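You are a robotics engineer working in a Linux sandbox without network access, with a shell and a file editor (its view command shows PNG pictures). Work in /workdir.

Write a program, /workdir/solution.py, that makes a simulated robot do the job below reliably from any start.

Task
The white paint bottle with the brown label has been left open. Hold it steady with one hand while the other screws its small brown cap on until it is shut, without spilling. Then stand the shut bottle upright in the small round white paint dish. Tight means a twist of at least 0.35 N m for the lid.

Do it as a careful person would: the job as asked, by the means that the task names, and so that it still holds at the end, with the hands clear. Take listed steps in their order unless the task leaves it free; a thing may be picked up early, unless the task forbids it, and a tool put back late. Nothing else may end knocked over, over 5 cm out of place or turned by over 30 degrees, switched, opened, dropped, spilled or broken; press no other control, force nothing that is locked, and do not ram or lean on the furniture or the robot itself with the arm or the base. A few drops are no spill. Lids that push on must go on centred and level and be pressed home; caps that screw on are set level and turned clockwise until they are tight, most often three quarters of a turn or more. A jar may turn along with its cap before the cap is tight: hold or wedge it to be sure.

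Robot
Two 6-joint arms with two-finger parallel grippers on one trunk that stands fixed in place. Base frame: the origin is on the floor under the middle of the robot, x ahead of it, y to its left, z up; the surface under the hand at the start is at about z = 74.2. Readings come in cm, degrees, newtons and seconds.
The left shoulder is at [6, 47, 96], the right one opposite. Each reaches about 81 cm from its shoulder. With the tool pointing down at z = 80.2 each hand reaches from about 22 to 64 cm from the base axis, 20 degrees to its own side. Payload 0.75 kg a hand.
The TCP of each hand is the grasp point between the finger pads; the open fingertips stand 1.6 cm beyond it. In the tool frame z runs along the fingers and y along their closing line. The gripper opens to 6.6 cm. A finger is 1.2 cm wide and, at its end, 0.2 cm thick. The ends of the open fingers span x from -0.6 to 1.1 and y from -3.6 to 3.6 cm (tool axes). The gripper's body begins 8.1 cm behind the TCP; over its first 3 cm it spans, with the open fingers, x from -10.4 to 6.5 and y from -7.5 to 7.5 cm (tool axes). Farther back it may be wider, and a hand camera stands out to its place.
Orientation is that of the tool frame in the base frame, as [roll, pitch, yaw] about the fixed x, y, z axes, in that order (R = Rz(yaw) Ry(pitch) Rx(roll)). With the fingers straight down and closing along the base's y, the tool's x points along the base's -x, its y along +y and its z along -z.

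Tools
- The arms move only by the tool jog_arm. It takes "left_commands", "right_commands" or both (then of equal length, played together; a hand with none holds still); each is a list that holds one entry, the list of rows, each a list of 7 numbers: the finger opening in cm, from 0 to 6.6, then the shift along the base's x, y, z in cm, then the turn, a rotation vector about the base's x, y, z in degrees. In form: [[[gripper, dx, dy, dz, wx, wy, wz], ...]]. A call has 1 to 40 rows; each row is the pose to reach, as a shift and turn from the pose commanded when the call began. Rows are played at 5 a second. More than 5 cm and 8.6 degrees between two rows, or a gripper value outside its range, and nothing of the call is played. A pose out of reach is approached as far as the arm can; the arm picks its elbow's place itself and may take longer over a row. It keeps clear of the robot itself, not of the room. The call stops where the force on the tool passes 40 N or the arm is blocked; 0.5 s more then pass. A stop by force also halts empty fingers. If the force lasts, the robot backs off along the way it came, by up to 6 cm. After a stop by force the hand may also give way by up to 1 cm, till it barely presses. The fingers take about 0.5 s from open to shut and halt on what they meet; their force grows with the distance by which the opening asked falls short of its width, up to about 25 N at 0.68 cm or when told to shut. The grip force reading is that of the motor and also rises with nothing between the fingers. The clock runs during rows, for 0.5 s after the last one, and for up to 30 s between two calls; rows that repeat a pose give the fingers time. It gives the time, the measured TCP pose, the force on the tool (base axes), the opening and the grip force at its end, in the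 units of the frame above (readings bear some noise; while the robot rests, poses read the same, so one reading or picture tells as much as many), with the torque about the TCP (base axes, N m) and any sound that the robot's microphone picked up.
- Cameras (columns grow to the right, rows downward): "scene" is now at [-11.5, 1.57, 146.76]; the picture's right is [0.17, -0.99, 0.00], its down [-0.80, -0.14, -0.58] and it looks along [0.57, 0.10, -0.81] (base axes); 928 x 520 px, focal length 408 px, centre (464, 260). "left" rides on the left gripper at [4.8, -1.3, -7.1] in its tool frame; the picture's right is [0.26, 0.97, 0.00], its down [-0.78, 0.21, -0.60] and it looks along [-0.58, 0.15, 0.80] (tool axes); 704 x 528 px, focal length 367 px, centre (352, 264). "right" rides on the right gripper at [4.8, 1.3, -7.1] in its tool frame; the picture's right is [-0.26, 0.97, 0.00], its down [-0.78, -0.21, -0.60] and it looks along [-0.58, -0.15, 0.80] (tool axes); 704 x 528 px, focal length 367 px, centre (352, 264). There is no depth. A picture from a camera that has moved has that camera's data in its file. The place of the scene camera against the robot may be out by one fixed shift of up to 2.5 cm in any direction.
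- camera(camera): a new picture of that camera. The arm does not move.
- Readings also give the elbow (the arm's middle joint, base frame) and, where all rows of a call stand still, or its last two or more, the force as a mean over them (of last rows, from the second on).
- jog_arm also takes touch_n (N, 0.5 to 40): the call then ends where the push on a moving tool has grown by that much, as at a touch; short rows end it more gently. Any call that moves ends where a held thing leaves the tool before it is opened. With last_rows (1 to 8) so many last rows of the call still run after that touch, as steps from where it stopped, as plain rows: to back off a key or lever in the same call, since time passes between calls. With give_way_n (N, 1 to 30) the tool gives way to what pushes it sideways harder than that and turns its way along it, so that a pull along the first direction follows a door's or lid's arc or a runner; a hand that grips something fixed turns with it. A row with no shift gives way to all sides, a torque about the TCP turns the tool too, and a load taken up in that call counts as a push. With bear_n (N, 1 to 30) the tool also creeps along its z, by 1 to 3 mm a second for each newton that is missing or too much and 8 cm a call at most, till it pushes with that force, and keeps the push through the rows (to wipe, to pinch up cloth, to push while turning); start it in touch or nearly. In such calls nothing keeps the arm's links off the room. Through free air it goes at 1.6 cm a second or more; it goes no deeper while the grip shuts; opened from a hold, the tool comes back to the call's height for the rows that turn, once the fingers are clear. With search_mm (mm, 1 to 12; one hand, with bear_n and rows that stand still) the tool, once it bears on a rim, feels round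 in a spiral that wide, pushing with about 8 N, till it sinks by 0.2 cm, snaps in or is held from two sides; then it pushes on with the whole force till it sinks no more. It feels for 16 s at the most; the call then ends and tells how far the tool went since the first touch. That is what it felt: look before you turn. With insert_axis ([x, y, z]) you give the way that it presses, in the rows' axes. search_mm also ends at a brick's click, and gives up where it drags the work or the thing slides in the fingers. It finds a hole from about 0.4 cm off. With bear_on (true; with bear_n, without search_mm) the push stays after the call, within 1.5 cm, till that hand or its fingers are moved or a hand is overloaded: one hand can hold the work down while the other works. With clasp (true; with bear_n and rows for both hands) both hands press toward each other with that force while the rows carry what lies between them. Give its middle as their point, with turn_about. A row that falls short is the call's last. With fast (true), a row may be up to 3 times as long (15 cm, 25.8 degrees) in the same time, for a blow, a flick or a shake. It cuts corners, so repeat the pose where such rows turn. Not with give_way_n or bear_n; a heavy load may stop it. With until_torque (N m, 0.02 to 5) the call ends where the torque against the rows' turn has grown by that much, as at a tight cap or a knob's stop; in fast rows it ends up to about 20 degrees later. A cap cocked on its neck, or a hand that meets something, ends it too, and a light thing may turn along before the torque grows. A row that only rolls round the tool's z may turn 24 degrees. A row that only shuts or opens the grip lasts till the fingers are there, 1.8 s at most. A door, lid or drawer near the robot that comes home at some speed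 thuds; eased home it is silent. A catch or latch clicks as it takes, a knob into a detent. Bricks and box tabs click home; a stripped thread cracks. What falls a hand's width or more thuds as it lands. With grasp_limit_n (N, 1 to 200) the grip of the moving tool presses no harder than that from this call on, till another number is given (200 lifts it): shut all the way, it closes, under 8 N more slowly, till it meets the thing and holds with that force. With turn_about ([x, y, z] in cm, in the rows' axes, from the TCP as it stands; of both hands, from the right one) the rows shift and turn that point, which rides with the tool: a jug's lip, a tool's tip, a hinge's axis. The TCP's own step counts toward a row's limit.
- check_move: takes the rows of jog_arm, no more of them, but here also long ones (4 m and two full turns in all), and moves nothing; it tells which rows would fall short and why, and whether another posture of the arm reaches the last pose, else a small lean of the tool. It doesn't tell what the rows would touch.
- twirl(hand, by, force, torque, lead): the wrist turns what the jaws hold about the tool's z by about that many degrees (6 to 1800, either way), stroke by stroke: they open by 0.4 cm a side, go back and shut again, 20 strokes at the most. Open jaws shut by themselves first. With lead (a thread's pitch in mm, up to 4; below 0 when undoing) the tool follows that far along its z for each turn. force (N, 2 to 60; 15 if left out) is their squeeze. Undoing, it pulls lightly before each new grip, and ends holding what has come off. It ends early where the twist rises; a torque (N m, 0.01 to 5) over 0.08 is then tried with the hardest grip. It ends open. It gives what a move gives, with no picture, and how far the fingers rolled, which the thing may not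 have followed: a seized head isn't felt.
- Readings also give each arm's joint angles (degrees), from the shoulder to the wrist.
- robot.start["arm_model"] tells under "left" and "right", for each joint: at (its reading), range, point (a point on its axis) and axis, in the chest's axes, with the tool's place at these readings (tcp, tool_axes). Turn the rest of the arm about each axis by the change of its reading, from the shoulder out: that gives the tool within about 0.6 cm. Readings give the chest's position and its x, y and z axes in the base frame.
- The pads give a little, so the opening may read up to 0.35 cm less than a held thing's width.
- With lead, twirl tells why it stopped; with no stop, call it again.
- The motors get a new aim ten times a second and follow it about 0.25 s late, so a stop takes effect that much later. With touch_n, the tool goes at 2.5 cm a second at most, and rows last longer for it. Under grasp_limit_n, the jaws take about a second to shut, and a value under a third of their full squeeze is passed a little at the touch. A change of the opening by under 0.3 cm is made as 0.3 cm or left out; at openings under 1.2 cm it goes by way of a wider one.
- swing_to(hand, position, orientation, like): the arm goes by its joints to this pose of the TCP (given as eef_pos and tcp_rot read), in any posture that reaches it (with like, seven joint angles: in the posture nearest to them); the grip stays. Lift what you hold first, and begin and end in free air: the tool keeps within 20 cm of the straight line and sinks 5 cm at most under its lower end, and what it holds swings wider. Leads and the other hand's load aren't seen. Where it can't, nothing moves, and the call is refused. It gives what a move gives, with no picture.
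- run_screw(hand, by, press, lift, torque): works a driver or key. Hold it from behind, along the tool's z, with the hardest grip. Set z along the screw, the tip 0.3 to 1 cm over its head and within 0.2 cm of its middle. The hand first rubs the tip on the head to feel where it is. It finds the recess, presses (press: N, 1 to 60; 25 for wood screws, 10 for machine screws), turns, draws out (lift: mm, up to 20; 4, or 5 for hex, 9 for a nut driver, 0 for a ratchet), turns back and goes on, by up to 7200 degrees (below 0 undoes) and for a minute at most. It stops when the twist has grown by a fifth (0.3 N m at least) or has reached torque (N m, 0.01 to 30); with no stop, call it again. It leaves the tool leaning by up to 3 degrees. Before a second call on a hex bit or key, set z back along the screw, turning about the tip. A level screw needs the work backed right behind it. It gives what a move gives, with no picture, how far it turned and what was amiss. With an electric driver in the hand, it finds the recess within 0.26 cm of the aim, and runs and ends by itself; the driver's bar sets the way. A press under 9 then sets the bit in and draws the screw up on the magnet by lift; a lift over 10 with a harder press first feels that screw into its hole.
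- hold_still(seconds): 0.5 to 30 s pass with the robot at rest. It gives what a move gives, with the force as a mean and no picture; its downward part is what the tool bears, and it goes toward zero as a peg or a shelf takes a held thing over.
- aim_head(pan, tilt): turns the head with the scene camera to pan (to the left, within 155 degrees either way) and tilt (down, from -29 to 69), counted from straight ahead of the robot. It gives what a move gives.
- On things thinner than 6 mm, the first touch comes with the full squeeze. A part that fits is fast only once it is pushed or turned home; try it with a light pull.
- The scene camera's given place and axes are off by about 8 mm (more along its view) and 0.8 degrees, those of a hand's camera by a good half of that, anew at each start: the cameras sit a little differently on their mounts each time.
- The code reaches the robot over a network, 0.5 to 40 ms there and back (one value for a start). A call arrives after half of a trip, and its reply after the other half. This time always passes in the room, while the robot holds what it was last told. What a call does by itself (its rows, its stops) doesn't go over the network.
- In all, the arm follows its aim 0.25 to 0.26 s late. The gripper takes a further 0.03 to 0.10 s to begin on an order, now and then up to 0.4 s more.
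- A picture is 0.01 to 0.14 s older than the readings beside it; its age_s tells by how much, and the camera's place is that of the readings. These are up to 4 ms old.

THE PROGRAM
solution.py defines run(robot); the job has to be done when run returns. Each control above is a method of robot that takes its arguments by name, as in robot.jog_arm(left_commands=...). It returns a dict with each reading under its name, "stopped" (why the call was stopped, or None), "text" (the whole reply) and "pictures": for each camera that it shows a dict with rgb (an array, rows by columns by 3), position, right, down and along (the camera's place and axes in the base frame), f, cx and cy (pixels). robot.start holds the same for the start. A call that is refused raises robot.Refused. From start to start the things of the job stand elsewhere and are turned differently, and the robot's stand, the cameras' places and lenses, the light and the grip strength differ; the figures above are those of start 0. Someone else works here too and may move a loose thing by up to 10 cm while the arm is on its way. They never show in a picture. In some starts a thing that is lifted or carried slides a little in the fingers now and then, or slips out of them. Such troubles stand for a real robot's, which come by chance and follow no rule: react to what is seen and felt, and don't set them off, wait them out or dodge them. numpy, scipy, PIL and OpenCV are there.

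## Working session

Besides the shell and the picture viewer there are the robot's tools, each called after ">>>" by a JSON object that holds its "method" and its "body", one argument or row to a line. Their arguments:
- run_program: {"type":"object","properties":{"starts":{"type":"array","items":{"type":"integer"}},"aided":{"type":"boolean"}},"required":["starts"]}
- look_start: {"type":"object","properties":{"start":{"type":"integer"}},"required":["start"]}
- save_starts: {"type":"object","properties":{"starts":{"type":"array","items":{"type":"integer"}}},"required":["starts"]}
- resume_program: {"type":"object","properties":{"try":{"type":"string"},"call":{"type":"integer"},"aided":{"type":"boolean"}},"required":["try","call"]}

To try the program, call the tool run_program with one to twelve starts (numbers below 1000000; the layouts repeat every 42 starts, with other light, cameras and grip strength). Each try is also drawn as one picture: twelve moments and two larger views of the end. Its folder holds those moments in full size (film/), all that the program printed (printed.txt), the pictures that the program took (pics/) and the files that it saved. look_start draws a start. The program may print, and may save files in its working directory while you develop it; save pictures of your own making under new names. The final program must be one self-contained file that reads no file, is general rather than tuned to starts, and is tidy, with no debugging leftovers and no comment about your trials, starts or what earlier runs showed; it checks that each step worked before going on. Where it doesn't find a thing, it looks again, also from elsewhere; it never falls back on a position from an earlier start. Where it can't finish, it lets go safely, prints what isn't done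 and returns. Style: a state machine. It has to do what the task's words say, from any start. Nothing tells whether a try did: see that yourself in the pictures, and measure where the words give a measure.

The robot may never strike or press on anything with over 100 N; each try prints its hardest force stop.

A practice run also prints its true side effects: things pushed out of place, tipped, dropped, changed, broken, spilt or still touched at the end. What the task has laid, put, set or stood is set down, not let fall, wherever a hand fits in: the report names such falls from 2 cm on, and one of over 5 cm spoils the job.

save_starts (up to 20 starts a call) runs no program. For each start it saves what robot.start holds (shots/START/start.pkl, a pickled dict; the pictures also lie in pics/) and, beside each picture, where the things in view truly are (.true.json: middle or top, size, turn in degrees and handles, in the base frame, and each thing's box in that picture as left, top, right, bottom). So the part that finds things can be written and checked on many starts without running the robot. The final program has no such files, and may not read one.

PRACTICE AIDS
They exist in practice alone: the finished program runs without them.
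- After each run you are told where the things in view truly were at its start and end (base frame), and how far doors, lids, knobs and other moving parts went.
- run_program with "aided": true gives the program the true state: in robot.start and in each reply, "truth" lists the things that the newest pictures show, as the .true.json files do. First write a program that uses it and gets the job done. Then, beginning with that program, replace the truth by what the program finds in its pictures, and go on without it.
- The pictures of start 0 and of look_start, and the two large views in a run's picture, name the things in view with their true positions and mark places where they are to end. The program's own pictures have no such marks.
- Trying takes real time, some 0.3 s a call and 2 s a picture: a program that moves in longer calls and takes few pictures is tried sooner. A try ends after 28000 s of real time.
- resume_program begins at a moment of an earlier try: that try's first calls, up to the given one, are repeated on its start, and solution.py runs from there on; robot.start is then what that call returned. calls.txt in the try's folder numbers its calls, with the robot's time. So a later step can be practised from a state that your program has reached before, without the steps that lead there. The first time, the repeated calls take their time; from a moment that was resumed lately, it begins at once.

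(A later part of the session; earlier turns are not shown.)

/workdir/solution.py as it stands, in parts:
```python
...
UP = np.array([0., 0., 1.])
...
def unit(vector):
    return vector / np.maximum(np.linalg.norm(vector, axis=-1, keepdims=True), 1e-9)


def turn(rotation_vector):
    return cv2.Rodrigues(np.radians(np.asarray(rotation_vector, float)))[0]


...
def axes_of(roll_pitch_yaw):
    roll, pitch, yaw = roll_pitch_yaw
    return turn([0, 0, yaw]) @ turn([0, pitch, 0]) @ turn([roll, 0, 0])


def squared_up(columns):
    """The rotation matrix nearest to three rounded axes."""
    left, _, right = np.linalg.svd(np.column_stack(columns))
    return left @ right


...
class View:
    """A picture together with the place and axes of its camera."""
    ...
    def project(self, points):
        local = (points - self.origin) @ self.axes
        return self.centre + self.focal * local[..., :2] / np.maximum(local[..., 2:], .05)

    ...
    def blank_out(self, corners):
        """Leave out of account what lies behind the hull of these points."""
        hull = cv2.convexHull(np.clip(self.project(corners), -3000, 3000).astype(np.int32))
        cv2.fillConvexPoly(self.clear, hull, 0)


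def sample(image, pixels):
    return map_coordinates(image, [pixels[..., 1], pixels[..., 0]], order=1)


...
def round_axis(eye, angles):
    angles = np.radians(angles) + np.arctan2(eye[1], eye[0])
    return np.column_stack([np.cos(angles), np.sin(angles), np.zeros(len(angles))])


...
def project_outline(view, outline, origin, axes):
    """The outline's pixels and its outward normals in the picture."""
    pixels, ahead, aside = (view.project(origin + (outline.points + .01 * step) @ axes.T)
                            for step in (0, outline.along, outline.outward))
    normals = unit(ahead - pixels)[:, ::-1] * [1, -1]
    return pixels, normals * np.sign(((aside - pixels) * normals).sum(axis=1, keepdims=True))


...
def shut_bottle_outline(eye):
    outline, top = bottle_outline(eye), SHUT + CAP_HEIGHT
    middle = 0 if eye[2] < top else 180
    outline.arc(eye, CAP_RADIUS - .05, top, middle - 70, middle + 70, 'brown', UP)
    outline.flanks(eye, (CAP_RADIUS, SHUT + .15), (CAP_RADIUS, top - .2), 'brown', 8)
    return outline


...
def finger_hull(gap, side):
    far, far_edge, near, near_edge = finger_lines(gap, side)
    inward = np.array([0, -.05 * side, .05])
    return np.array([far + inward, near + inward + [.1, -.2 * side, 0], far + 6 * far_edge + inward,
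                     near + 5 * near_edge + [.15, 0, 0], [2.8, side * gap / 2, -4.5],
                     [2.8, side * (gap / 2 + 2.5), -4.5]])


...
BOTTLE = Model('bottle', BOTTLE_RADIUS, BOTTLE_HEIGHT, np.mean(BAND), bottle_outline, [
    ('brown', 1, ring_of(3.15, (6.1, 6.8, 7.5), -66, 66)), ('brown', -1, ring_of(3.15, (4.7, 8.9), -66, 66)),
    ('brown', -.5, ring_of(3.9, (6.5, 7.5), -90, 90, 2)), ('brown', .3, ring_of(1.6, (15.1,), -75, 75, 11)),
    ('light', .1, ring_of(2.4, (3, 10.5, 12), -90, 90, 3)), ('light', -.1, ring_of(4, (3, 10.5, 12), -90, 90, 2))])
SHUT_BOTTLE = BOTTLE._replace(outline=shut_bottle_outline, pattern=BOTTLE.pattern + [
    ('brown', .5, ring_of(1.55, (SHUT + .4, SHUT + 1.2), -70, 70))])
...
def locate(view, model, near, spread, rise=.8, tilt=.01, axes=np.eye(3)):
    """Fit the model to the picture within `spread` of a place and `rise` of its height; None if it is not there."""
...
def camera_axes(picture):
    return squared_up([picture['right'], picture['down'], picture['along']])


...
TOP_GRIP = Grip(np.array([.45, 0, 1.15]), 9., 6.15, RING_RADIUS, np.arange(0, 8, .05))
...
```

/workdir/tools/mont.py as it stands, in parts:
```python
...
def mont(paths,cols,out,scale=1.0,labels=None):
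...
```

>>> {"method": "run_program", "body": {
  "starts": [325,326,327,328,329,330,331,332,333,334,335,336]
}}

```text
start 325: the program ran to its end; ended at 333 s after 174 calls; force stops 0; side effects: none; picture: runs/060_start325/film.png
truly, at the start (base frame, cm): sepia wash bottle middle [49.1, 13.8, 82.6], turned -19.0 degrees; paint dish middle [33.2, -15.8, 75.4], turned -65.0 degrees; flatbed scanner scan button middle [44.0, -22.8, 83.5], slid to -0.0 (shut 0.0, open 0.2); lid middle [58.0, 12.7, 75.0], turned -45.0 degrees; scanner lid middle [71.3, -24.7, 85.0], turned to -0.0 degrees (shut 0.0, open 80.0)
truly, at the end (base frame, cm): sepia wash bottle middle [33.2, -15.6, 83.0], turned -47.0 degrees; paint dish middle [33.2, -15.8, 75.4], turned -65.0 degrees; lid middle [33.2, -15.6, 91.0], turned 23.0 degrees; flatbed scanner scan button middle [44.0, -22.8, 83.5], slid to -0.0 (shut 0.0, open 0.2)
truly, parts that move: flatbed scanner scan button slides from 0 (shut) to 2 (open) mm: -0 at the start, -0 to -0 on the way, -0 at the end; scanner lid turns from 0 (shut) to 80 (open) degrees: -0 at the start, -0 to -0 on the way, -0 at the end

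start 326: the program ran to its end; ended at 320 s after 170 calls; force stops 0; side effects: none; picture: runs/060_start326/film.png
truly, at the start (base frame, cm): sepia wash bottle middle [40.3, 0.1, 82.6], turned 146.0 degrees; paint dish middle [26.7, -7.8, 75.4], turned 119.0 degrees; flatbed scanner scan button middle [40.4, -26.3, 83.5], slid to -0.0 (shut 0.0, open 0.2); lid middle [54.4, 9.2, 75.0], turned -45.0 degrees; scanner lid middle [67.8, -28.2, 85.0], turned to -0.0 degrees (shut 0.0, open 80.0)
truly, at the end (base frame, cm): sepia wash bottle middle [26.8, -7.7, 83.0], turned 146.0 degrees; paint dish middle [26.7, -7.8, 75.4], turned 119.0 degrees; flatbed scanner scan button middle [40.4, -26.3, 83.5], slid to -0.0 (shut 0.0, open 0.2); lid middle [26.8, -7.7, 91.0], turned 39.0 degrees
truly, parts that move: flatbed scanner scan button slides from 0 (shut) to 2 (open) mm: -0 at the start, -0 to -0 on the way, -0 at the end; scanner lid turns from 0 (shut) to 80 (open) degrees: -0 at the start, -0 to -0 on the way, -0 at the end

start 327: the program ran to its end; ended at 325 s after 171 calls; force stops 0; side effects: none; picture: runs/060_start327/film.png
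truly, at the start (base frame, cm): sepia wash bottle middle [52.3, 8.5, 82.6], turned -8.0 degrees; paint dish middle [27.7, -8.2, 75.4], turned -68.0 degrees; flatbed scanner scan button middle [47.5, -19.2, 83.5], slid to -0.0 (shut 0.0, open 0.2); lid middle [61.5, 16.3, 75.0], turned -45.0 degrees
truly, at the end (base frame, cm): sepia wash bottle middle [27.8, -8.1, 83.0], turned -13.0 degrees; paint dish middle [27.7, -8.2, 75.4], turned -68.0 degrees; lid middle [27.8, -8.1, 91.0], turned 19.0 degrees; flatbed scanner scan button middle [47.5, -19.2, 83.5], slid to -0.0 (shut 0.0, open 0.2)
truly, parts that move: flatbed scanner scan button slides from 0 (shut) to 2 (open) mm: -0 at the start, -0 to -0 on the way, -0 at the end; scanner lid turns from 0 (shut) to 80 (open) degrees: -0 at the start, -0 to -0 on the way, -0 at the end

start 328: the program ran to its end; ended at 347 s after 172 calls; force stops 0; side effects: none; picture: runs/060_start328/film.png
truly, at the start (base frame, cm): sepia wash bottle middle [45.8, 12.4, 82.6], turned 147.0 degrees; paint dish middle [39.2, 1.3, 75.4], turned 149.0 degrees; flatbed scanner scan button middle [44.0, -22.8, 83.5], slid to -0.0 (shut 0.0, open 0.2); lid middle [58.0, 12.7, 75.0], turned -45.0 degrees; scanner lid middle [71.3, -24.7, 85.0], turned to -0.0 degrees (shut 0.0, open 80.0)
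truly, at the end (base frame, cm): sepia wash bottle middle [38.9, 1.4, 83.0], turned 124.0 degrees; paint dish middle [39.2, 1.3, 75.4], turned 149.0 degrees; flatbed scanner scan button middle [44.0, -22.8, 83.5], slid to -0.0 (shut 0.0, open 0.2); lid middle [38.9, 1.4, 91.0], turned 25.0 degrees
truly, parts that move: flatbed scanner scan button slides from 0 (shut) to 2 (open) mm: -0 at the start, -0 to -0 on the way, -0 at the end; scanner lid turns from 0 (shut) to 80 (open) degrees: -0 at the start, -0 to -0 on the way, -0 at the end

start 329: the program ran to its end; ended at 329 s after 182 calls; force stops 0; side effects: none; picture: runs/060_start329/film.png
truly, at the start (base frame, cm): sepia wash bottle middle [44.3, -19.4, 82.6], turned -72.0 degrees; paint dish middle [30.5, -14.6, 75.4], turned -2.0 degrees; flatbed scanner scan button middle [47.5, -26.3, 83.5], slid to -0.0 (shut 0.0, open 0.2); scanner lid middle [74.9, -28.2, 85.0], turned to -0.0 degrees (shut 0.0, open 80.0); lid middle [61.5, 9.2, 75.0], turned -45.0 degrees
truly, at the end (base frame, cm): sepia wash bottle middle [30.6, -14.4, 83.0], turned -54.0 degrees; paint dish middle [30.6, -14.6, 75.4], turned -2.0 degrees; lid middle [30.6, -14.4, 91.0], turned 28.0 degrees; flatbed scanner scan button middle [47.5, -26.3, 83.5], slid to -0.0 (shut 0.0, open 0.2)
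truly, parts that move: flatbed scanner scan button slides from 0 (shut) to 2 (open) mm: -0 at the start, -0 to -0 on the way, -0 at the end; scanner lid turns from 0 (shut) to 80 (open) degrees: -0 at the start, -0 to -0 on the way, -0 at the end

start 330: the program ran to its end; ended at 344 s after 177 calls; force stops 0; side effects: none; picture: runs/060_start330/film.png
truly, at the start (base frame, cm): sepia wash bottle middle [64.7, 9.8, 82.6], turned 88.0 degrees; paint dish middle [40.4, -2.8, 75.4], turned 124.0 degrees; flatbed scanner scan button middle [44.0, -29.8, 83.5], slid to -0.0 (shut 0.0, open 0.2)
truly, at the end (base frame, cm): sepia wash bottle middle [40.1, -2.9, 83.0], turned 38.0 degrees; paint dish middle [40.4, -2.8, 75.4], turned 124.0 degrees; flatbed scanner scan button middle [44.0, -29.8, 83.5], slid to -0.0 (shut 0.0, open 0.2); lid middle [40.1, -2.9, 91.0], turned -8.0 degrees
truly, parts that move: flatbed scanner scan button slides from 0 (shut) to 2 (open) mm: -0 at the start, -0 to -0 on the way, -0 at the end; printer paper drawer slides from 0 (shut) to 306 (open) mm: 0 at the start, 0 to 0 on the way, 0 at the end; scanner lid turns from 0 (shut) to 80 (open) degrees: -0 at the start, -0 to -0 on the way, -0 at the end

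start 331: the program ran to its end; ended at 596 s after 270 calls; force stops 0; side effects: none; picture: runs/060_start331/film.png
truly, at the start (base frame, cm): sepia wash bottle middle [45.7, 0.8, 82.6], turned -85.0 degrees; paint dish middle [28.3, -10.0, 75.4], turned 142.0 degrees; flatbed scanner scan button middle [47.5, -19.2, 83.5], slid to -0.0 (shut 0.0, open 0.2); lid middle [61.5, 16.3, 75.0], turned -45.0 degrees
truly, at the end (base frame, cm): sepia wash bottle middle [40.8, -4.1, 82.7], turned -119.0 degrees; paint dish middle [28.5, -10.8, 75.4], turned 140.0 degrees; flatbed scanner scan button middle [47.5, -19.2, 83.5], slid to -0.0 (shut 0.0, open 0.2); lid middle [43.1, -1.5, 89.9], turned 3.0 degrees
truly, parts that move: flatbed scanner scan button slides from 0 (shut) to 2 (open) mm: -0 at the start, -0 to -0 on the way, -0 at the end; scanner lid turns from 0 (shut) to 80 (open) degrees: -0 at the start, -0 to -0 on the way, -0 at the end
stand_in_dish: the load meets something before it is down
put_down: the load meets something before it is down
put_down: the load meets something before it is down
stand_up: the right camera does not see the toppled bottle
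stand_up: the right camera does not see the toppled bottle
stand_up: the right camera does not see the toppled bottle
stand_up: the right camera does not see the toppled bottle
stand_up: the right camera does not see the toppled bottle
stand_up: the right camera does not see the toppled bottle
survey: the bottle is not found
stand_up: the right camera does not see the toppled bottle
stand_up: the right camera does not see the toppled bottle
Not done: the bottle does not stand in the dish.

start 332: the program ran to its end; ended at 332 s after 176 calls; force stops 0; side effects: none; picture: runs/060_start332/film.png
truly, at the start (base frame, cm): sepia wash bottle middle [50.4, -0.4, 82.6], turned 37.0 degrees; paint dish middle [33.7, -19.6, 75.4], turned 102.0 degrees; flatbed scanner scan button middle [40.4, -26.3, 83.5], slid to -0.0 (shut 0.0, open 0.2); lid middle [54.4, 9.2, 75.0], turned -45.0 degrees; scanner lid middle [67.8, -28.2, 85.0], turned to -0.0 degrees (shut 0.0, open 80.0)
truly, at the end (base frame, cm): sepia wash bottle middle [33.6, -19.5, 83.0], turned 21.0 degrees; paint dish middle [33.7, -19.6, 75.4], turned 102.0 degrees; lid middle [33.6, -19.5, 91.0], turned 30.0 degrees; flatbed scanner scan button middle [40.4, -26.3, 83.5], slid to -0.0 (shut 0.0, open 0.2)
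truly, parts that move: flatbed scanner scan button slides from 0 (shut) to 2 (open) mm: -0 at the start, -0 to -0 on the way, -0 at the end; scanner lid turns from 0 (shut) to 80 (open) degrees: -0 at the start, -0 to -0 on the way, -0 at the end

start 333: the program ran to its end; ended at 321 s after 171 calls; force stops 0; side effects: none; picture: runs/060_start333/film.png
truly, at the start (base frame, cm): sepia wash bottle middle [54.4, -3.3, 82.6], turned 36.0 degrees; paint dish middle [26.4, -12.7, 75.4], turned 25.0 degrees; flatbed scanner scan button middle [40.4, -26.3, 83.5], slid to -0.0 (shut 0.0, open 0.2); lid middle [54.4, 9.2, 75.0], turned -45.0 degrees; scanner lid middle [67.8, -28.2, 85.0], turned to -0.0 degrees (shut 0.0, open 80.0)
truly, at the end (base frame, cm): sepia wash bottle middle [26.5, -12.4, 83.0], turned 32.0 degrees; paint dish middle [26.4, -12.7, 75.4], turned 24.0 degrees; lid middle [26.5, -12.4, 91.0], turned 42.0 degrees; flatbed scanner scan button middle [40.4, -26.3, 83.5], slid to -0.0 (shut 0.0, open 0.2)
truly, parts that move: flatbed scanner scan button slides from 0 (shut) to 2 (open) mm: -0 at the start, -0 to -0 on the way, -0 at the end; scanner lid turns from 0 (shut) to 80 (open) degrees: -0 at the start, -0 to -0 on the way, -0 at the end

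start 334: the program ran to its end; ended at 345 s after 179 calls; force stops 0; side effects: none; picture: runs/060_start334/film.png
truly, at the start (base frame, cm): sepia wash bottle middle [49.6, -6.9, 82.6], turned -92.0 degrees; paint dish middle [38.3, -13.4, 75.4], turned 141.0 degrees; flatbed scanner scan button middle [44.0, -22.8, 83.5], slid to -0.0 (shut 0.0, open 0.2); lid middle [58.0, 12.7, 75.0], turned -45.0 degrees
truly, at the end (base frame, cm): sepia wash bottle middle [38.3, -13.1, 83.0], turned -118.0 degrees; paint dish middle [38.3, -13.4, 75.4], turned 141.0 degrees; lid middle [38.3, -13.1, 91.0], turned -2.0 degrees; flatbed scanner scan button middle [44.0, -22.8, 83.5], slid to -0.0 (shut 0.0, open 0.2)
truly, parts that move: flatbed scanner scan button slides from 0 (shut) to 2 (open) mm: -0 at the start, -0 to -0 on the way, -0 at the end; scanner lid turns from 0 (shut) to 80 (open) degrees: -0 at the start, -0 to -0 on the way, -0 at the end

start 335: the program ran to its end; ended at 292 s after 155 calls; force stops 0; side effects: none; picture: runs/060_start335/film.png
truly, at the start (base frame, cm): sepia wash bottle middle [42.7, -8.5, 82.6], turned 80.0 degrees; paint dish middle [35.6, -24.6, 75.4], turned -173.0 degrees; flatbed scanner scan button middle [44.0, -29.8, 83.5], slid to -0.0 (shut 0.0, open 0.2); lid middle [58.0, 5.7, 75.0], turned -45.0 degrees
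truly, at the end (base frame, cm): sepia wash bottle middle [35.5, -24.4, 83.0], turned 70.0 degrees; paint dish middle [35.6, -24.6, 75.4], turned -173.0 degrees; lid middle [35.5, -24.4, 91.0], turned 25.0 degrees; flatbed scanner scan button middle [44.0, -29.8, 83.5], slid to -0.0 (shut 0.0, open 0.2)
truly, parts that move: flatbed scanner scan button slides from 0 (shut) to 2 (open) mm: -0 at the start, -0 to -0 on the way, -0 at the end; scanner lid turns from 0 (shut) to 80 (open) degrees: -0 at the start, -0 to -0 on the way, -0 at the end

start 336: the program ran to its end; ended at 346 s after 190 calls; force stops 0; side effects: none; picture: runs/060_start336/film.png
truly, at the start (base frame, cm): sepia wash bottle middle [48.2, 7.7, 82.6], turned -91.0 degrees; paint dish middle [27.5, -11.2, 75.4], turned -59.0 degrees; flatbed scanner scan button middle [44.0, -22.8, 83.5], slid to -0.0 (shut 0.0, open 0.2); lid middle [58.0, 12.7, 75.0], turned -45.0 degrees
truly, at the end (base frame, cm): sepia wash bottle middle [27.5, -11.0, 83.0], turned -97.0 degrees; paint dish middle [27.5, -11.2, 75.4], turned -59.0 degrees; lid middle [27.5, -11.0, 91.0], turned 19.0 degrees; flatbed scanner scan button middle [44.0, -22.8, 83.5], slid to -0.0 (shut 0.0, open 0.2)
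truly, parts that move: flatbed scanner scan button slides from 0 (shut) to 2 (open) mm: -0 at the start, -0 to -0 on the way, -0 at the end; scanner lid turns from 0 (shut) to 80 (open) degrees: -0 at the start, -0 to -0 on the way, -0 at the end
```

View /workdir/runs/060_start331/film.png

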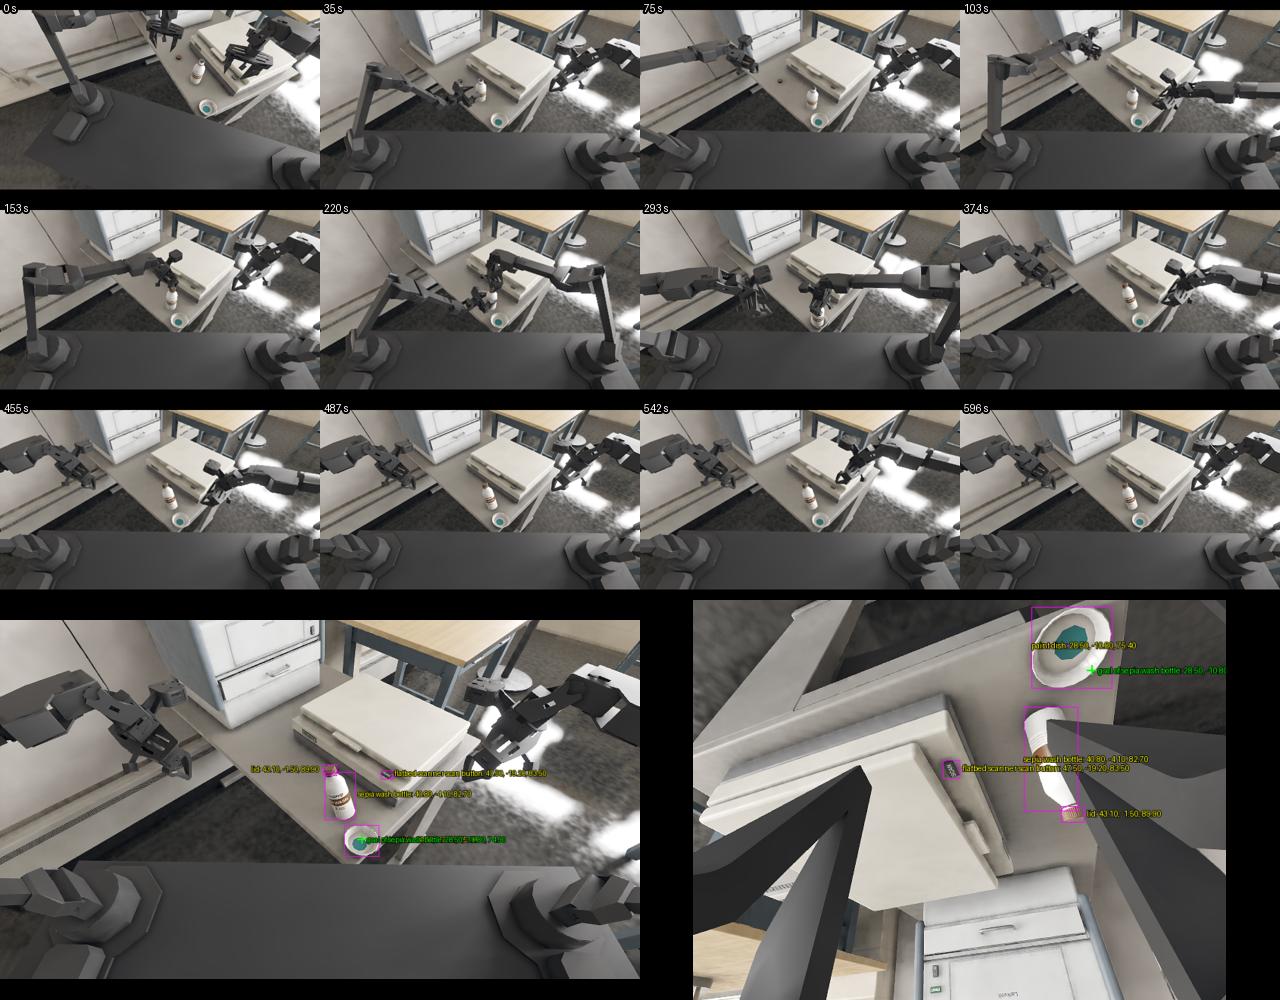

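```bash
cd /workdir; sed -n 125,185p runs/060_start331/calls.txt | tr '\n' ';'; echo; ls runs/060_start331/pics | grep png | tr '\n' ' '; echo; cat tools/mont.py; cat runs/060_start331/pics/000_right.json
```

```text
125 239.4 s jog_arm;126 240.5 s jog_arm;127 244.5 s jog_arm;128 244.5 s camera;129 247.6 s jog_arm;130 251.8 s jog_arm;131 251.8 s camera;132 254.9 s jog_arm;133 256.9 s jog_arm;134 256.9 s camera;135 259.2 s jog_arm;136 260.5 s jog_arm;137 261.8 s jog_arm;138 263.4 s jog_arm;139 264.7 s jog_arm;140 266.0 s jog_arm;141 267.3 s jog_arm;142 268.6 s jog_arm;143 268.6 s camera;144 271.5 s jog_arm;145 275.1 s jog_arm;146 278.6 s jog_arm;147 278.6 s camera;148 278.6 s camera;149 280.9 s jog_arm;150 281.0 s camera;151 283.4 s jog_arm;152 283.4 s camera;153 283.4 s camera;154 286.6 s jog_arm;155 286.7 s camera;156 289.9 s jog_arm;157 289.9 s camera;158 293.3 s jog_arm;159 293.3 s camera;160 293.4 s camera;161 293.4 s camera;162 297.1 s jog_arm;163 297.1 s camera;164 297.2 s camera;165 297.2 s camera;166 299.7 s jog_arm;167 299.7 s camera;168 299.8 s camera;169 299.8 s camera;170 304.5 s jog_arm;171 307.9 s jog_arm;172 309.8 s jog_arm;173 314.8 s jog_arm;174 319.4 s jog_arm;175 323.0 s jog_arm;176 326.1 s jog_arm;177 329.6 s jog_arm;178 331.5 s jog_arm;179 336.7 s jog_arm;180 339.7 s jog_arm;181 343.3 s jog_arm;182 346.7 s jog_arm;183 347.4 s swing_to;184 348.1 s swing_to;185 349.1 s aim_head;
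000_left.png 000_right.png 000_scene.png 004_scene.png 007_left.png 010_scene.png 014_left.png 017_left.png 020_left.png 024_left.png 025_scene.png 028_left.png 031_left.png 033_left.png 044_left.png 047_left.png 049_left.png 055_left.png 059_right.png 062_left.png 063_left.png 064_right.png 067_left.png 068_right.png 080_left.png 081_right.png 083_left.png 084_right.png 087_left.png 088_right.png 090_left.png 091_right.png 096_right.png 103_left.png 106_left.png 108_left.png 112_left.png 114_right.png 116_right.png 121_right.png 154_left.png 158_left.png 161_right.png 171_right.png 176_right.png 177_left.png 179_right.png 181_right.png 182_left.png 184_right.png 186_right.png 189_right.png 190_left.png 191_scene.png 193_right.png 194_left.png 195_scene.png 197_right.png 198_left.png 199_scene.png 218_scene.png 221_right.png 228_scene.png 231_right.png 238_scene.png 241_right.png 248_scene.png 251_right.png 258_scene.png 261_right.png 268_scene.png 271_right.png 278_scene.png 280_left.png 283_left.png 287_right.png 290_left.png 295_scene.png 298_right.png 304_scene.png 307_right.png 
import cv2,sys,numpy as np
def mont(paths,cols,out,scale=1.0,labels=None):
    ims=[cv2.imread(p) if isinstance(p,str) else p for p in paths]
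    h=max(i.shape[0] for i in ims); w=max(i.shape[1] for i in ims)
    rows=(len(ims)+cols-1)//cols
    M=np.zeros((rows*h,cols*w,3),np.uint8)
    for k,im in enumerate(ims):
        im=im.copy()
        lab=labels[k] if labels else (paths[k] if isinstance(paths[k],str) else str(k))
        cv2.putText(im,lab[-40:],(4,16),0,0.55,(0,255,255),1)
        M[(k//cols)*h:(k//cols)*h+im.shape[0],(k%cols)*w:(k%cols)*w+im.shape[1]]=im
    if scale!=1: M=cv2.resize(M,None,fx=scale,fy=scale,interpolation=cv2.INTER_AREA)
    cv2.imwrite(out,M)
if __name__=='__main__':
    mont(sys.argv[4:],int(sys.argv[1]),sys.argv[3],float(sys.argv[2]))
{"position": [27.98, -12.15, 108.78], "right": [0.2549, 0.967, -0.0097], "down": [0.7798, -0.1996, 0.5933], "along": [0.5717, -0.1588, -0.8049], "f": 367.0, "cx": 352.0, "cy": 264.0, "age_s": 0.054}
```

```bash
cd /workdir/runs/060_start331/pics && python3 /workdir/tools/mont.py 4 0.6 /tmp/m.png 176_right.png 186_right.png 189_right.png 193_right.png 197_right.png 177_left.png 190_left.png 194_left.png 198_left.png 221_right.png 280_left.png 290_left.png; for n in 171 176 179 181 184 186 189 193 197; do echo $n $(cat ${n}_right.json | cut -c1-160); done
```

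```text
171 {"position": [35.93, -9.04, 99.15], "right": [-0.5869, 0.8066, -0.0702], "down": [0.6548, 0.5239, 0.5447], "along": [0.4762, 0.2737, -0.8357], "f": 367.0, "cx":
176 {"position": [36.24, -8.83, 92.04], "right": [-0.5959, 0.8003, -0.0664], "down": [0.6506, 0.5296, 0.5443], "along": [0.4708, 0.2812, -0.8363], "f": 367.0, "cx":
179 {"position": [36.2, -8.7, 93.22], "right": [-0.5937, 0.8019, -0.067], "down": [0.6501, 0.527, 0.5474], "along": [0.4742, 0.2814, -0.8342], "f": 367.0, "cx": 352
181 {"position": [33.68, -9.74, 93.0], "right": [-0.6226, 0.7797, -0.067], "down": [0.6318, 0.5513, 0.5449], "along": [0.4618, 0.2969, -0.8358], "f": 367.0, "cx": 3
184 {"position": [33.61, -9.79, 95.65], "right": [-0.6206, 0.7812, -0.0674], "down": [0.6302, 0.5481, 0.5499], "along": [0.4665, 0.2988, -0.8325], "f": 367.0, "cx":
186 {"position": [29.21, -11.22, 96.2], "right": [-0.665, 0.7444, -0.0604], "down": [0.5945, 0.5766, 0.5605], "along": [0.4521, 0.3368, -0.8259], "f": 367.0, "cx":
189 {"position": [24.46, -12.85, 96.16], "right": [-0.7221, 0.6883, -0.0692], "down": [0.5511, 0.633, 0.5438], "along": [0.4181, 0.3544, -0.8364], "f": 367.0, "cx":
193 {"position": [25.59, -14.88, 96.2], "right": [-0.6933, 0.7175, -0.0667], "down": [0.5765, 0.6079, 0.5461], "along": [0.4323, 0.3401, -0.8351], "f": 367.0, "cx":
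197 {"position": [25.91, -15.75, 96.29], "right": [-0.6774, 0.7327, -0.0656], "down": [0.5898, 0.5942, 0.5469], "along": [0.4397, 0.3318, -0.8346], "f": 367.0, "cx"
```

View /tmp/m.png

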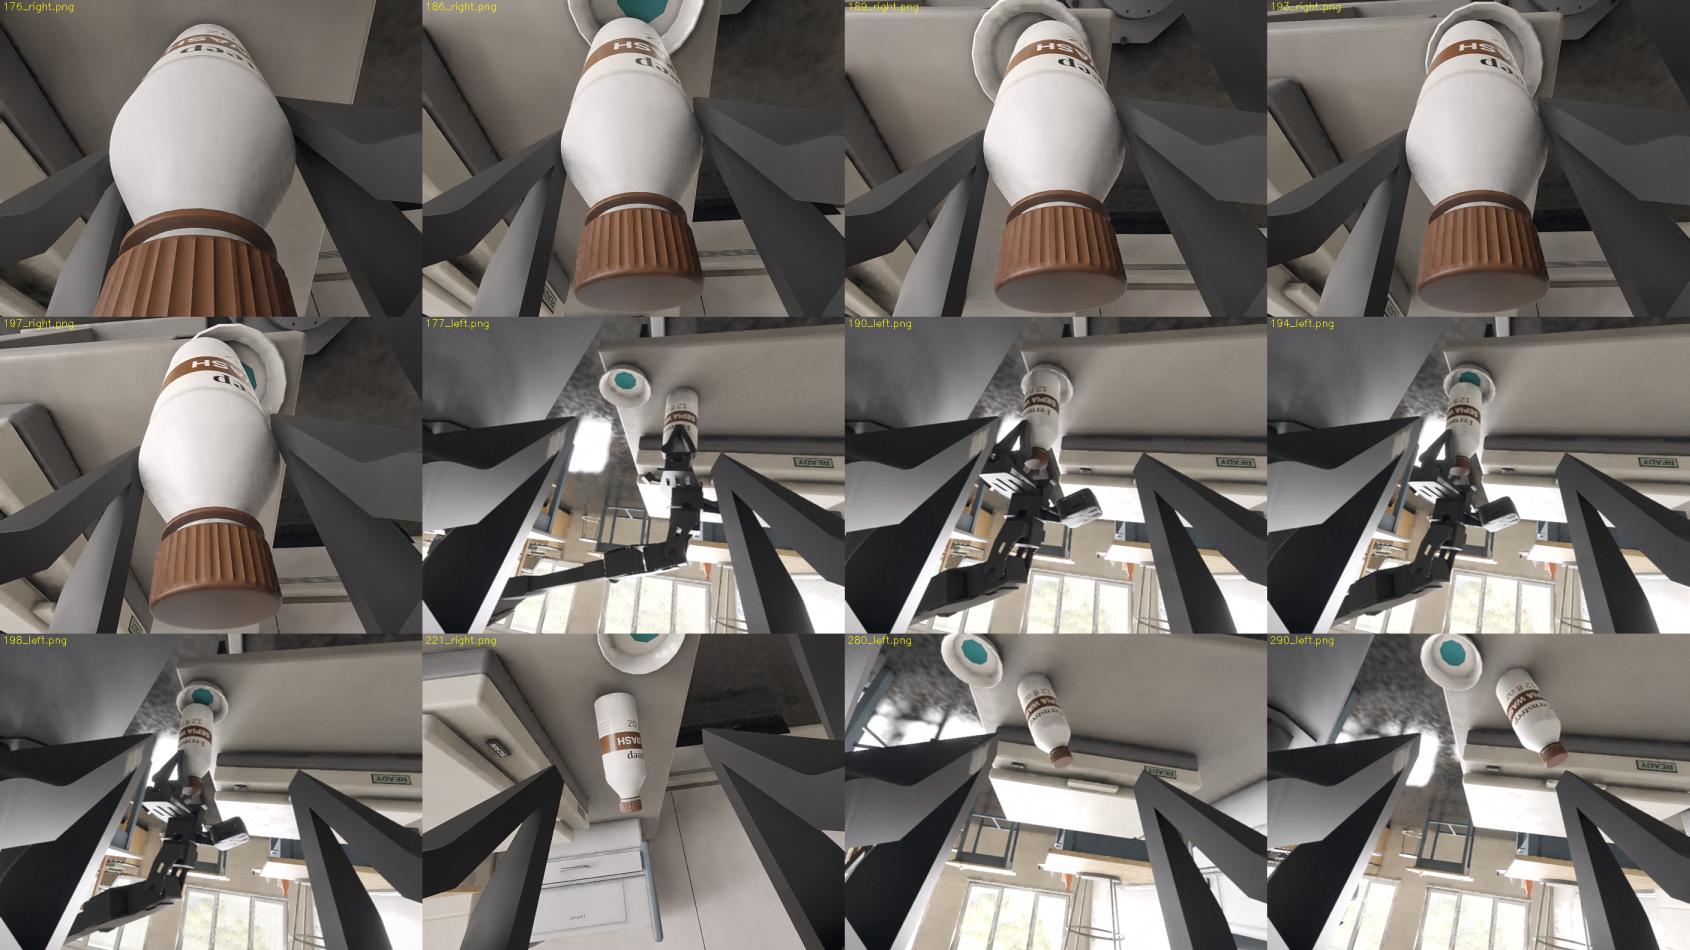

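```bash
cd /workdir && cat > tools/y1.py <<'E'
import sys, json, numpy as np, cv2, warnings
warnings.filterwarnings('ignore')
sys.path.insert(0,'/workdir'); sys.path.insert(0,'/workdir/tools')
from solution import *
from mont import mont
np.set_printoptions(precision=2, suppress=True, linewidth=200)
def load(d,n):
    p=json.load(open(f'runs/{d}/pics/{n}.json')); p['rgb']=cv2.imread(f'runs/{d}/pics/{n}.png')[...,::-1].copy()
    return View(p,np.array(p['position']),camera_axes(p)),p
d='060_start331'
CAMAX=squared_up([[-.26,.97,0],[-.78,-.21,-.6],[-.58,-.15,.8]]); OFF=np.array([4.8,1.3,-7.1])
ims=[];labs=[]
for n in (176,179,181,184,186,189,193,197):
    v,p=load(d,f'{n}_right'); axes=v.axes@CAMAX.T; tcp=v.origin-axes@OFF
    for s in (-1,1): v.blank_out(tcp+finger_hull(5.95,s)@axes.T)
    g=TOP_GRIP; axis=tcp+axes@g.point; heights=g.edge_heights
    front = axis + g.edge_radius * round_axis(v.origin - axis, np.linspace(-35, 35, 29))
    pixels = v.project(front + heights[:, None, None] * UP)
    redness = np.ma.array(sample(v.redness, pixels), mask=sample(v.clear, pixels) < 1)
    steps = np.ma.median(redness[6:] - redness[:-6], axis=1).filled(0)
    h=heights[3 + (steps > .4 * steps.max()).argmax()]
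    print(n,'tcp',tcp,'z',axes[:,2],'edge',round(h,2),'brown area',int((v.brown[250:]>.5).sum()))
    ims.append(p['rgb'][...,::-1]); labs.append(str(n))
for n in ('177_left','182_left','190_left','194_left','198_left','191_scene','195_scene','199_scene'):
    v,p=load(d,n)
    near={'177':[39,-5.5,74.2],'182':[36,-6,75.2]}.get(n[:3],[28,-10,77.5])
    f=locate(v,BOTTLE,np.array(near),5,2.5,tilt=10)
    print(n,f and (f.place,f.axes[:,2],round(f.share,2),f.count))
mont(ims,4,'/tmp/m.png',.5,labs)
E
python3 tools/y1.py
```

```text
176 tcp [40.17 -6.56 84.66] z [-0.01 -0.09 -1.  ] edge 6.1 brown area 44986
179 tcp [40.16 -6.43 85.85] z [-0.01 -0.09 -1.  ] edge 6.05 brown area 44947
181 tcp [37.54 -7.34 85.62] z [-0.01 -0.09 -1.  ] edge 6.05 brown area 45008
184 tcp [37.51 -7.37 88.3 ] z [-0.   -0.09 -1.  ] edge 6.05 brown area 45055
186 tcp [33.   -8.48 88.9 ] z [ 0.01 -0.08 -1.  ] edge 5.5 brown area 23992
189 tcp [27.97 -9.97 88.78] z [ 0.01 -0.1  -1.  ] edge 5.75 brown area 24699
193 tcp [ 29.21 -12.12  88.83] z [ 0.   -0.09 -1.  ] edge 5.75 brown area 24529
197 tcp [ 29.59 -13.06  88.92] z [ 0.   -0.09 -1.  ] edge 5.65 brown area 24389
177_left (array([38.9 , -6.12, 74.61]), array([-0.03,  0.07,  1.  ]), np.float64(0.78), 50)
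182_left (array([36.24, -6.9 , 75.6 ]), array([-0.02,  0.07,  1.  ]), np.float64(0.73), 47)
190_left None
194_left (array([ 27.71, -11.69,  77.02]), array([0.05, 0.16, 0.99]), np.float64(0.59), 38)
198_left (array([ 28.13, -12.66,  77.17]), array([0.05, 0.16, 0.99]), np.float64(0.56), 36)
191_scene (array([ 26.88, -10.33,  77.83]), array([0.03, 0.1 , 0.99]), np.float64(0.59), 38)
195_scene (array([ 28.66, -10.58,  78.51]), array([-0.05, -0.11,  0.99]), np.float64(0.42), 27)
199_scene (array([ 28.31, -13.26,  78.49]), array([0.03, 0.09, 1.  ]), np.float64(0.59), 38)
```

View /tmp/m.png

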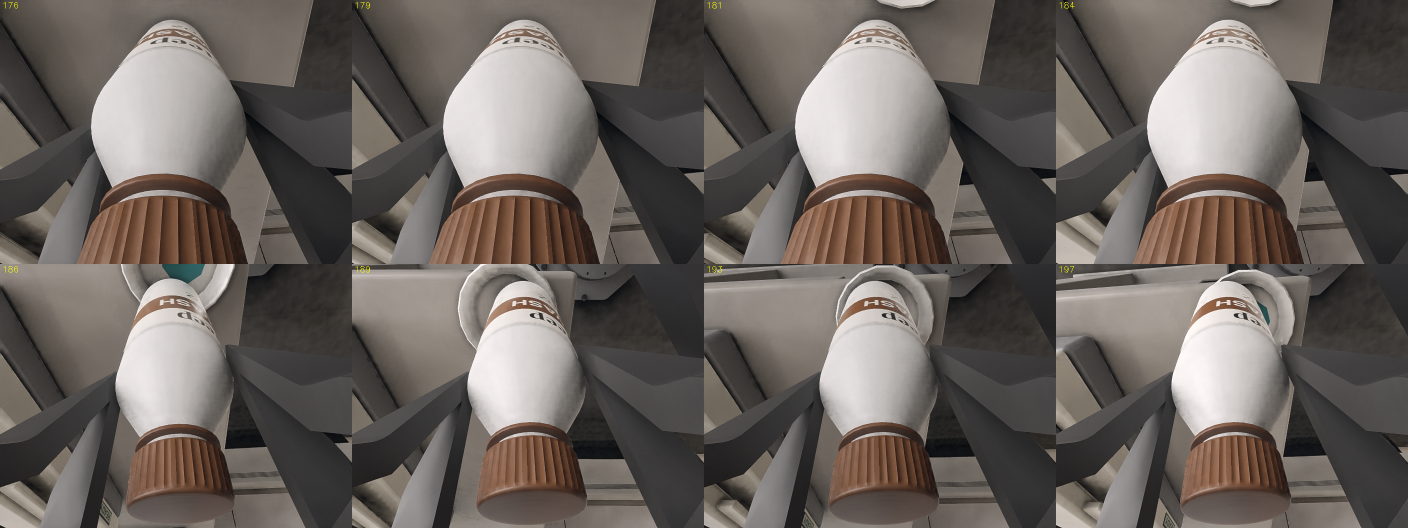

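```bash
cd /workdir && cat > tools/y2.py <<'E'
import sys, glob, pickle, numpy as np, cv2, warnings
warnings.filterwarnings('ignore')
sys.path.insert(0,'/workdir')
from solution import *
np.set_printoptions(precision=2, suppress=True, linewidth=200)
data=[]
for d in sorted(glob.glob('runs/05[1457]_*')+glob.glob('runs/04[0-39]_*')+glob.glob('runs/050_*')):
    try: log=pickle.load(open(d+'/log.pkl','rb')); notes=pickle.load(open(d+'/notes.pkl','rb'))
    except Exception: continue
    e0=log[0][2]; p0=e0['pictures']['right']; a0=axes_of(e0['right_tcp_rot'])
    given=a0.T@(np.array(p0['position'])-e0['right_eef_pos']), a0.T@camera_axes(p0)
    looks={n[1]:n for n in notes if n[0]=='look' and n[2]=='right'}
    rd={}; truth={}; group=None
    for i,(n,kw,e) in enumerate(log):
        rd.update(e); truth.update({t['name']:t for t in e.get('truth') or [] if isinstance(t,dict)})
        holding=5.5<rd['right_finger_gap']<6.35 and rd['right_grip_force']>10
        if not holding: group=None; continue
        if i in looks and 'lid' in truth and truth['lid']['centre'][2]>85:
            L=looks[i]; tcp,axes=L[8]
            if group is None: group=[]; data.append(group)
            group.append(dict(run=d[5:],i=i,pic=e['pictures']['right'],tcp=tcp,axes=axes,off=given[0]+L[5],cax=turn(L[6])@given[1],gap=rd['right_finger_gap'],
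                 b=np.array(truth['sepia wash bottle']['centre']),l=np.array(truth['lid']['centre']),tilt=truth['sepia wash bottle']['tilt']))
pickle.dump(data,open('/tmp/held.pkl','wb'))
print(len(data),sum(map(len,data)))
for g in data:
    if max(x['tilt'] for x in g)>=3: print(g[0]['run'],[(x['i'],x['tilt']) for x in g])
E
time python3 tools/y2.py
```

```text
85 404
051_start214 [(309, 0), (312, 0), (314, 0), (317, 0), (319, 7), (323, 6), (328, 6), (332, 6)]
051_start229 [(189, 0), (192, 1), (194, 1), (196, 17), (203, 16), (207, 17)]
051_start230 [(161, 0), (164, 1), (166, 0), (168, 17)]
051_start274 [(155, 0), (158, 0), (160, 1), (163, 1), (165, 1), (167, 16)]
055_start229 [(178, 0), (181, 1), (183, 0), (185, 10)]
real	0m4.497s
user	0m3.127s
sys	0m1.014s
```

```bash
cd /workdir && cat > tools/y3.py <<'E'
import sys, time, json, pickle, numpy as np, cv2, warnings
warnings.filterwarnings('ignore')
sys.path.insert(0,'/workdir'); sys.path.insert(0,'/workdir/tools')
from solution import *
from mont import mont
np.set_printoptions(precision=2, suppress=True, linewidth=200)
data=pickle.load(open('/tmp/held.pkl','rb'))
def view_of(x):
    p=dict(x['pic'])
    if isinstance(p['rgb'],bytes): p['rgb']=cv2.imdecode(np.frombuffer(p['rgb'],np.uint8),1)[...,::-1].copy()
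    v=View(p,x['tcp']+x['axes']@x['off'],x['axes']@x['cax'])
    for s in (-1,1): v.blank_out(x['tcp']+finger_hull(x['gap'],s)@x['axes'].T)
    return v,p['rgb']
CAMAX=squared_up([[-.26,.97,0],[-.78,-.21,-.6],[-.58,-.15,.8]]); OFF=np.array([4.8,1.3,-7.1])
g=[]
for n in (176,179,184,186,189,193,197):
    p=json.load(open(f'runs/060_start331/pics/{n}_right.json')); p['rgb']=cv2.imread(f'runs/060_start331/pics/{n}_right.png')[...,::-1].copy()
    g.append(dict(run='060_start331',i=n,pic=p,tcp=np.array([40,0,84.4]),axes=np.diag([-1.,1,-1]),off=OFF,cax=CAMAX,gap=5.95,b=np.array([40,0,82.6]),l=np.array([40,0,90.6]),tilt=0 if n<186 else 9))
data.append(g)
def held(view,tcp,axes):
    point=tcp+axes@TOP_GRIP.point
    fits=[]
    for lean in range(-18,19,6):
        frame=turn(lean*axes[:,1])
        fits.append(locate(view,SHUT_BOTTLE,point-(TOP_GRIP.height+1.2)*frame[:,2],1.5,1.6,5,frame))
    return max((f for f in fits if f),key=lambda f:f.count,default=None)
def draw(v,rgb,f):
    im=rgb[...,::-1].copy()
    if f:
        o=shut_bottle_outline((v.origin-f.place)@f.axes)
        for q in project_outline(v,o,f.place,f.axes)[0]: cv2.circle(im,tuple(int(round(c)) for c in np.clip(q,-99,2000)),3,(0,255,0),-1)
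    return im
if __name__=='__main__':
    ims=[];labs=[]
    for g in data:
        if max(x['tilt'] for x in g)<3: continue
        shown=0
        for k,x in enumerate(g):
            v,rgb=view_of(x); t=time.time(); f=held(v,x['tcp'],x['axes']); ax=unit(x['l']-x['b'])
            print(x['run'],x['i'],'true axis',ax,'h',round((x['tcp']-x['b'])@ax+8.4,2),'| fit',f and (f.axes[:,2],round((x['tcp']-f.place)@f.axes[:,2],2),round(f.share,2),f.count),round(time.time()-t,1))
            if k==0 or (x['tilt']>3 and not shown): ims.append(draw(v,rgb,f)); labs.append(f"{x['run']} {x['i']}"); shown=k>0
    mont(ims,4,'/tmp/m.png',.5,labs)
E
time python3 tools/y3.py
```

```text
051_start214 309 true axis [0. 0. 1.] h 11.17 | fit (array([-0.01,  0.  ,  1.  ]), np.float64(9.97), np.float64(0.63), 48) 1.5
051_start214 312 true axis [ 0.   -0.01  1.  ] h 11.2 | fit (array([-0.01, -0.01,  1.  ]), np.float64(9.96), np.float64(0.64), 49) 1.5
051_start214 314 true axis [0. 0. 1.] h 11.13 | fit (array([-0.01, -0.01,  1.  ]), np.float64(9.96), np.float64(0.64), 49) 1.5
051_start214 317 true axis [0. 0. 1.] h 11.14 | fit (array([-0.  , -0.01,  1.  ]), np.float64(9.96), np.float64(0.66), 51) 1.4
051_start214 319 true axis [-0.1  -0.09  0.99] h 13.16 | fit (array([-0.09, -0.09,  0.99]), np.float64(12.05), np.float64(0.42), 47) 1.7
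051_start214 323 true axis [-0.08 -0.08  0.99] h 12.9 | fit (array([-0.07, -0.08,  0.99]), np.float64(12.05), np.float64(0.42), 47) 2.2
051_start214 328 true axis [-0.11  0.04  0.99] h 12.84 | fit (array([-0.1 ,  0.05,  0.99]), np.float64(12.06), np.float64(0.41), 46) 1.7
051_start214 332 true axis [-0.1   0.05  0.99] h 12.81 | fit (array([-0.1 ,  0.03,  0.99]), np.float64(12.08), np.float64(0.4), 45) 1.6
051_start229 189 true axis [-0.01  0.    1.  ] h 10.47 | fit (array([-0.,  0.,  1.]), np.float64(10.15), np.float64(0.68), 55) 1.8
051_start229 192 true axis [0. 0. 1.] h 10.46 | fit (array([-0.01, -0.01,  1.  ]), np.float64(10.14), np.float64(0.69), 55) 1.5
051_start229 194 true axis [-0.01 -0.01  1.  ] h 10.55 | fit (array([-0.02, -0.01,  1.  ]), np.float64(10.11), np.float64(0.69), 56) 1.5
051_start229 196 true axis [ 0.23 -0.2   0.95] h 12.76 | fit None 1.5
051_start229 203 true axis [ 0.21 -0.19  0.96] h 12.74 | fit None 1.6
051_start229 207 true axis [ 0.22 -0.17  0.96] h 12.75 | fit None 1.5
051_start230 161 true axis [0. 0. 1.] h 10.51 | fit (array([-0.01, -0.  ,  1.  ]), np.float64(10.07), np.float64(0.62), 51) 1.4
051_start230 164 true axis [-0.01  0.    1.  ] h 10.52 | fit (array([-0.01, -0.02,  1.  ]), np.float64(10.05), np.float64(0.67), 55) 1.7
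051_start230 166 true axis [0. 0. 1.] h 10.55 | fit (array([-0.01, -0.01,  1.  ]), np.float64(10.06), np.float64(0.68), 56) 1.5
051_start230 168 true axis [-0.28 -0.09  0.96] h 12.48 | fit None 1.5
051_start274 155 true axis [0. 0. 1.] h 10.26 | fit (array([-0.01, -0.01,  1.  ]), np.float64(10.09), np.float64(0.61), 48) 1.4
051_start274 158 true axis [ 0.   -0.01  1.  ] h 10.25 | fit (array([-0.01, -0.01,  1.  ]), np.float64(10.07), np.float64(0.62), 49) 1.4
051_start274 160 true axis [ 0.   -0.01  1.  ] h 10.36 | fit (array([-0.01, -0.01,  1.  ]), np.float64(10.09), np.float64(0.65), 51) 1.4
051_start274 163 true axis [-0.01 -0.02  1.  ] h 10.35 | fit (array([-0.01, -0.02,  1.  ]), np.float64(10.07), np.float64(0.67), 52) 1.4
051_start274 165 true axis [ 0.   -0.01  1.  ] h 10.38 | fit (array([-0.  , -0.01,  1.  ]), np.float64(10.1), np.float64(0.64), 50) 1.4
051_start274 167 true axis [-0.24 -0.13  0.96] h 12.09 | fit None 1.6
055_start229 178 true axis [0.   0.01 1.  ] h 10.23 | fit (array([-0.,  0.,  1.]), np.float64(9.89), np.float64(0.71), 56) 1.4
055_start229 181 true axis [-0.01  0.    1.  ] h 10.18 | fit (array([-0.01, -0.01,  1.  ]), np.float64(9.9), np.float64(0.7), 55) 1.4
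055_start229 183 true axis [-0.01  0.    1.  ] h 10.23 | fit (array([-0.01, -0.  ,  1.  ]), np.float64(9.88), np.float64(0.68), 54) 1.5
055_start229 185 true axis [ 0.13 -0.13  0.98] h 12.19 | fit None 1.5
060_start331 176 true axis [0. 0. 1.] h 10.2 | fit (array([-0.01,  0.  ,  1.  ]), np.float64(10.43), np.float64(0.56), 44) 1.5
060_start331 179 true axis [0. 0. 1.] h 10.2 | fit (array([-0.01,  0.  ,  1.  ]), np.float64(10.43), np.float64(0.58), 45) 1.5
060_start331 184 true axis [0. 0. 1.] h 10.2 | fit (array([-0., -0.,  1.]), np.float64(10.54), np.float64(0.49), 39) 1.5
060_start331 186 true axis [0. 0. 1.] h 10.2 | fit (array([0.1 , 0.01, 0.99]), np.float64(12.31), np.float64(0.53), 54) 1.5
060_start331 189 true axis [0. 0. 1.] h 10.2 | fit (array([0.09, 0.01, 1.  ]), np.float64(12.35), np.float64(0.58), 60) 1.5
060_start331 193 true axis [0. 0. 1.] h 10.2 | fit (array([0.09, 0.01, 1.  ]), np.float64(12.32), np.float64(0.54), 56) 1.5
060_start331 197 true axis [0. 0. 1.] h 10.2 | fit (array([0.09, 0.01, 1.  ]), np.float64(12.31), np.float64(0.58), 59) 1.5
real	0m55.085s
user	0m55.120s
sys	0m0.164s
```

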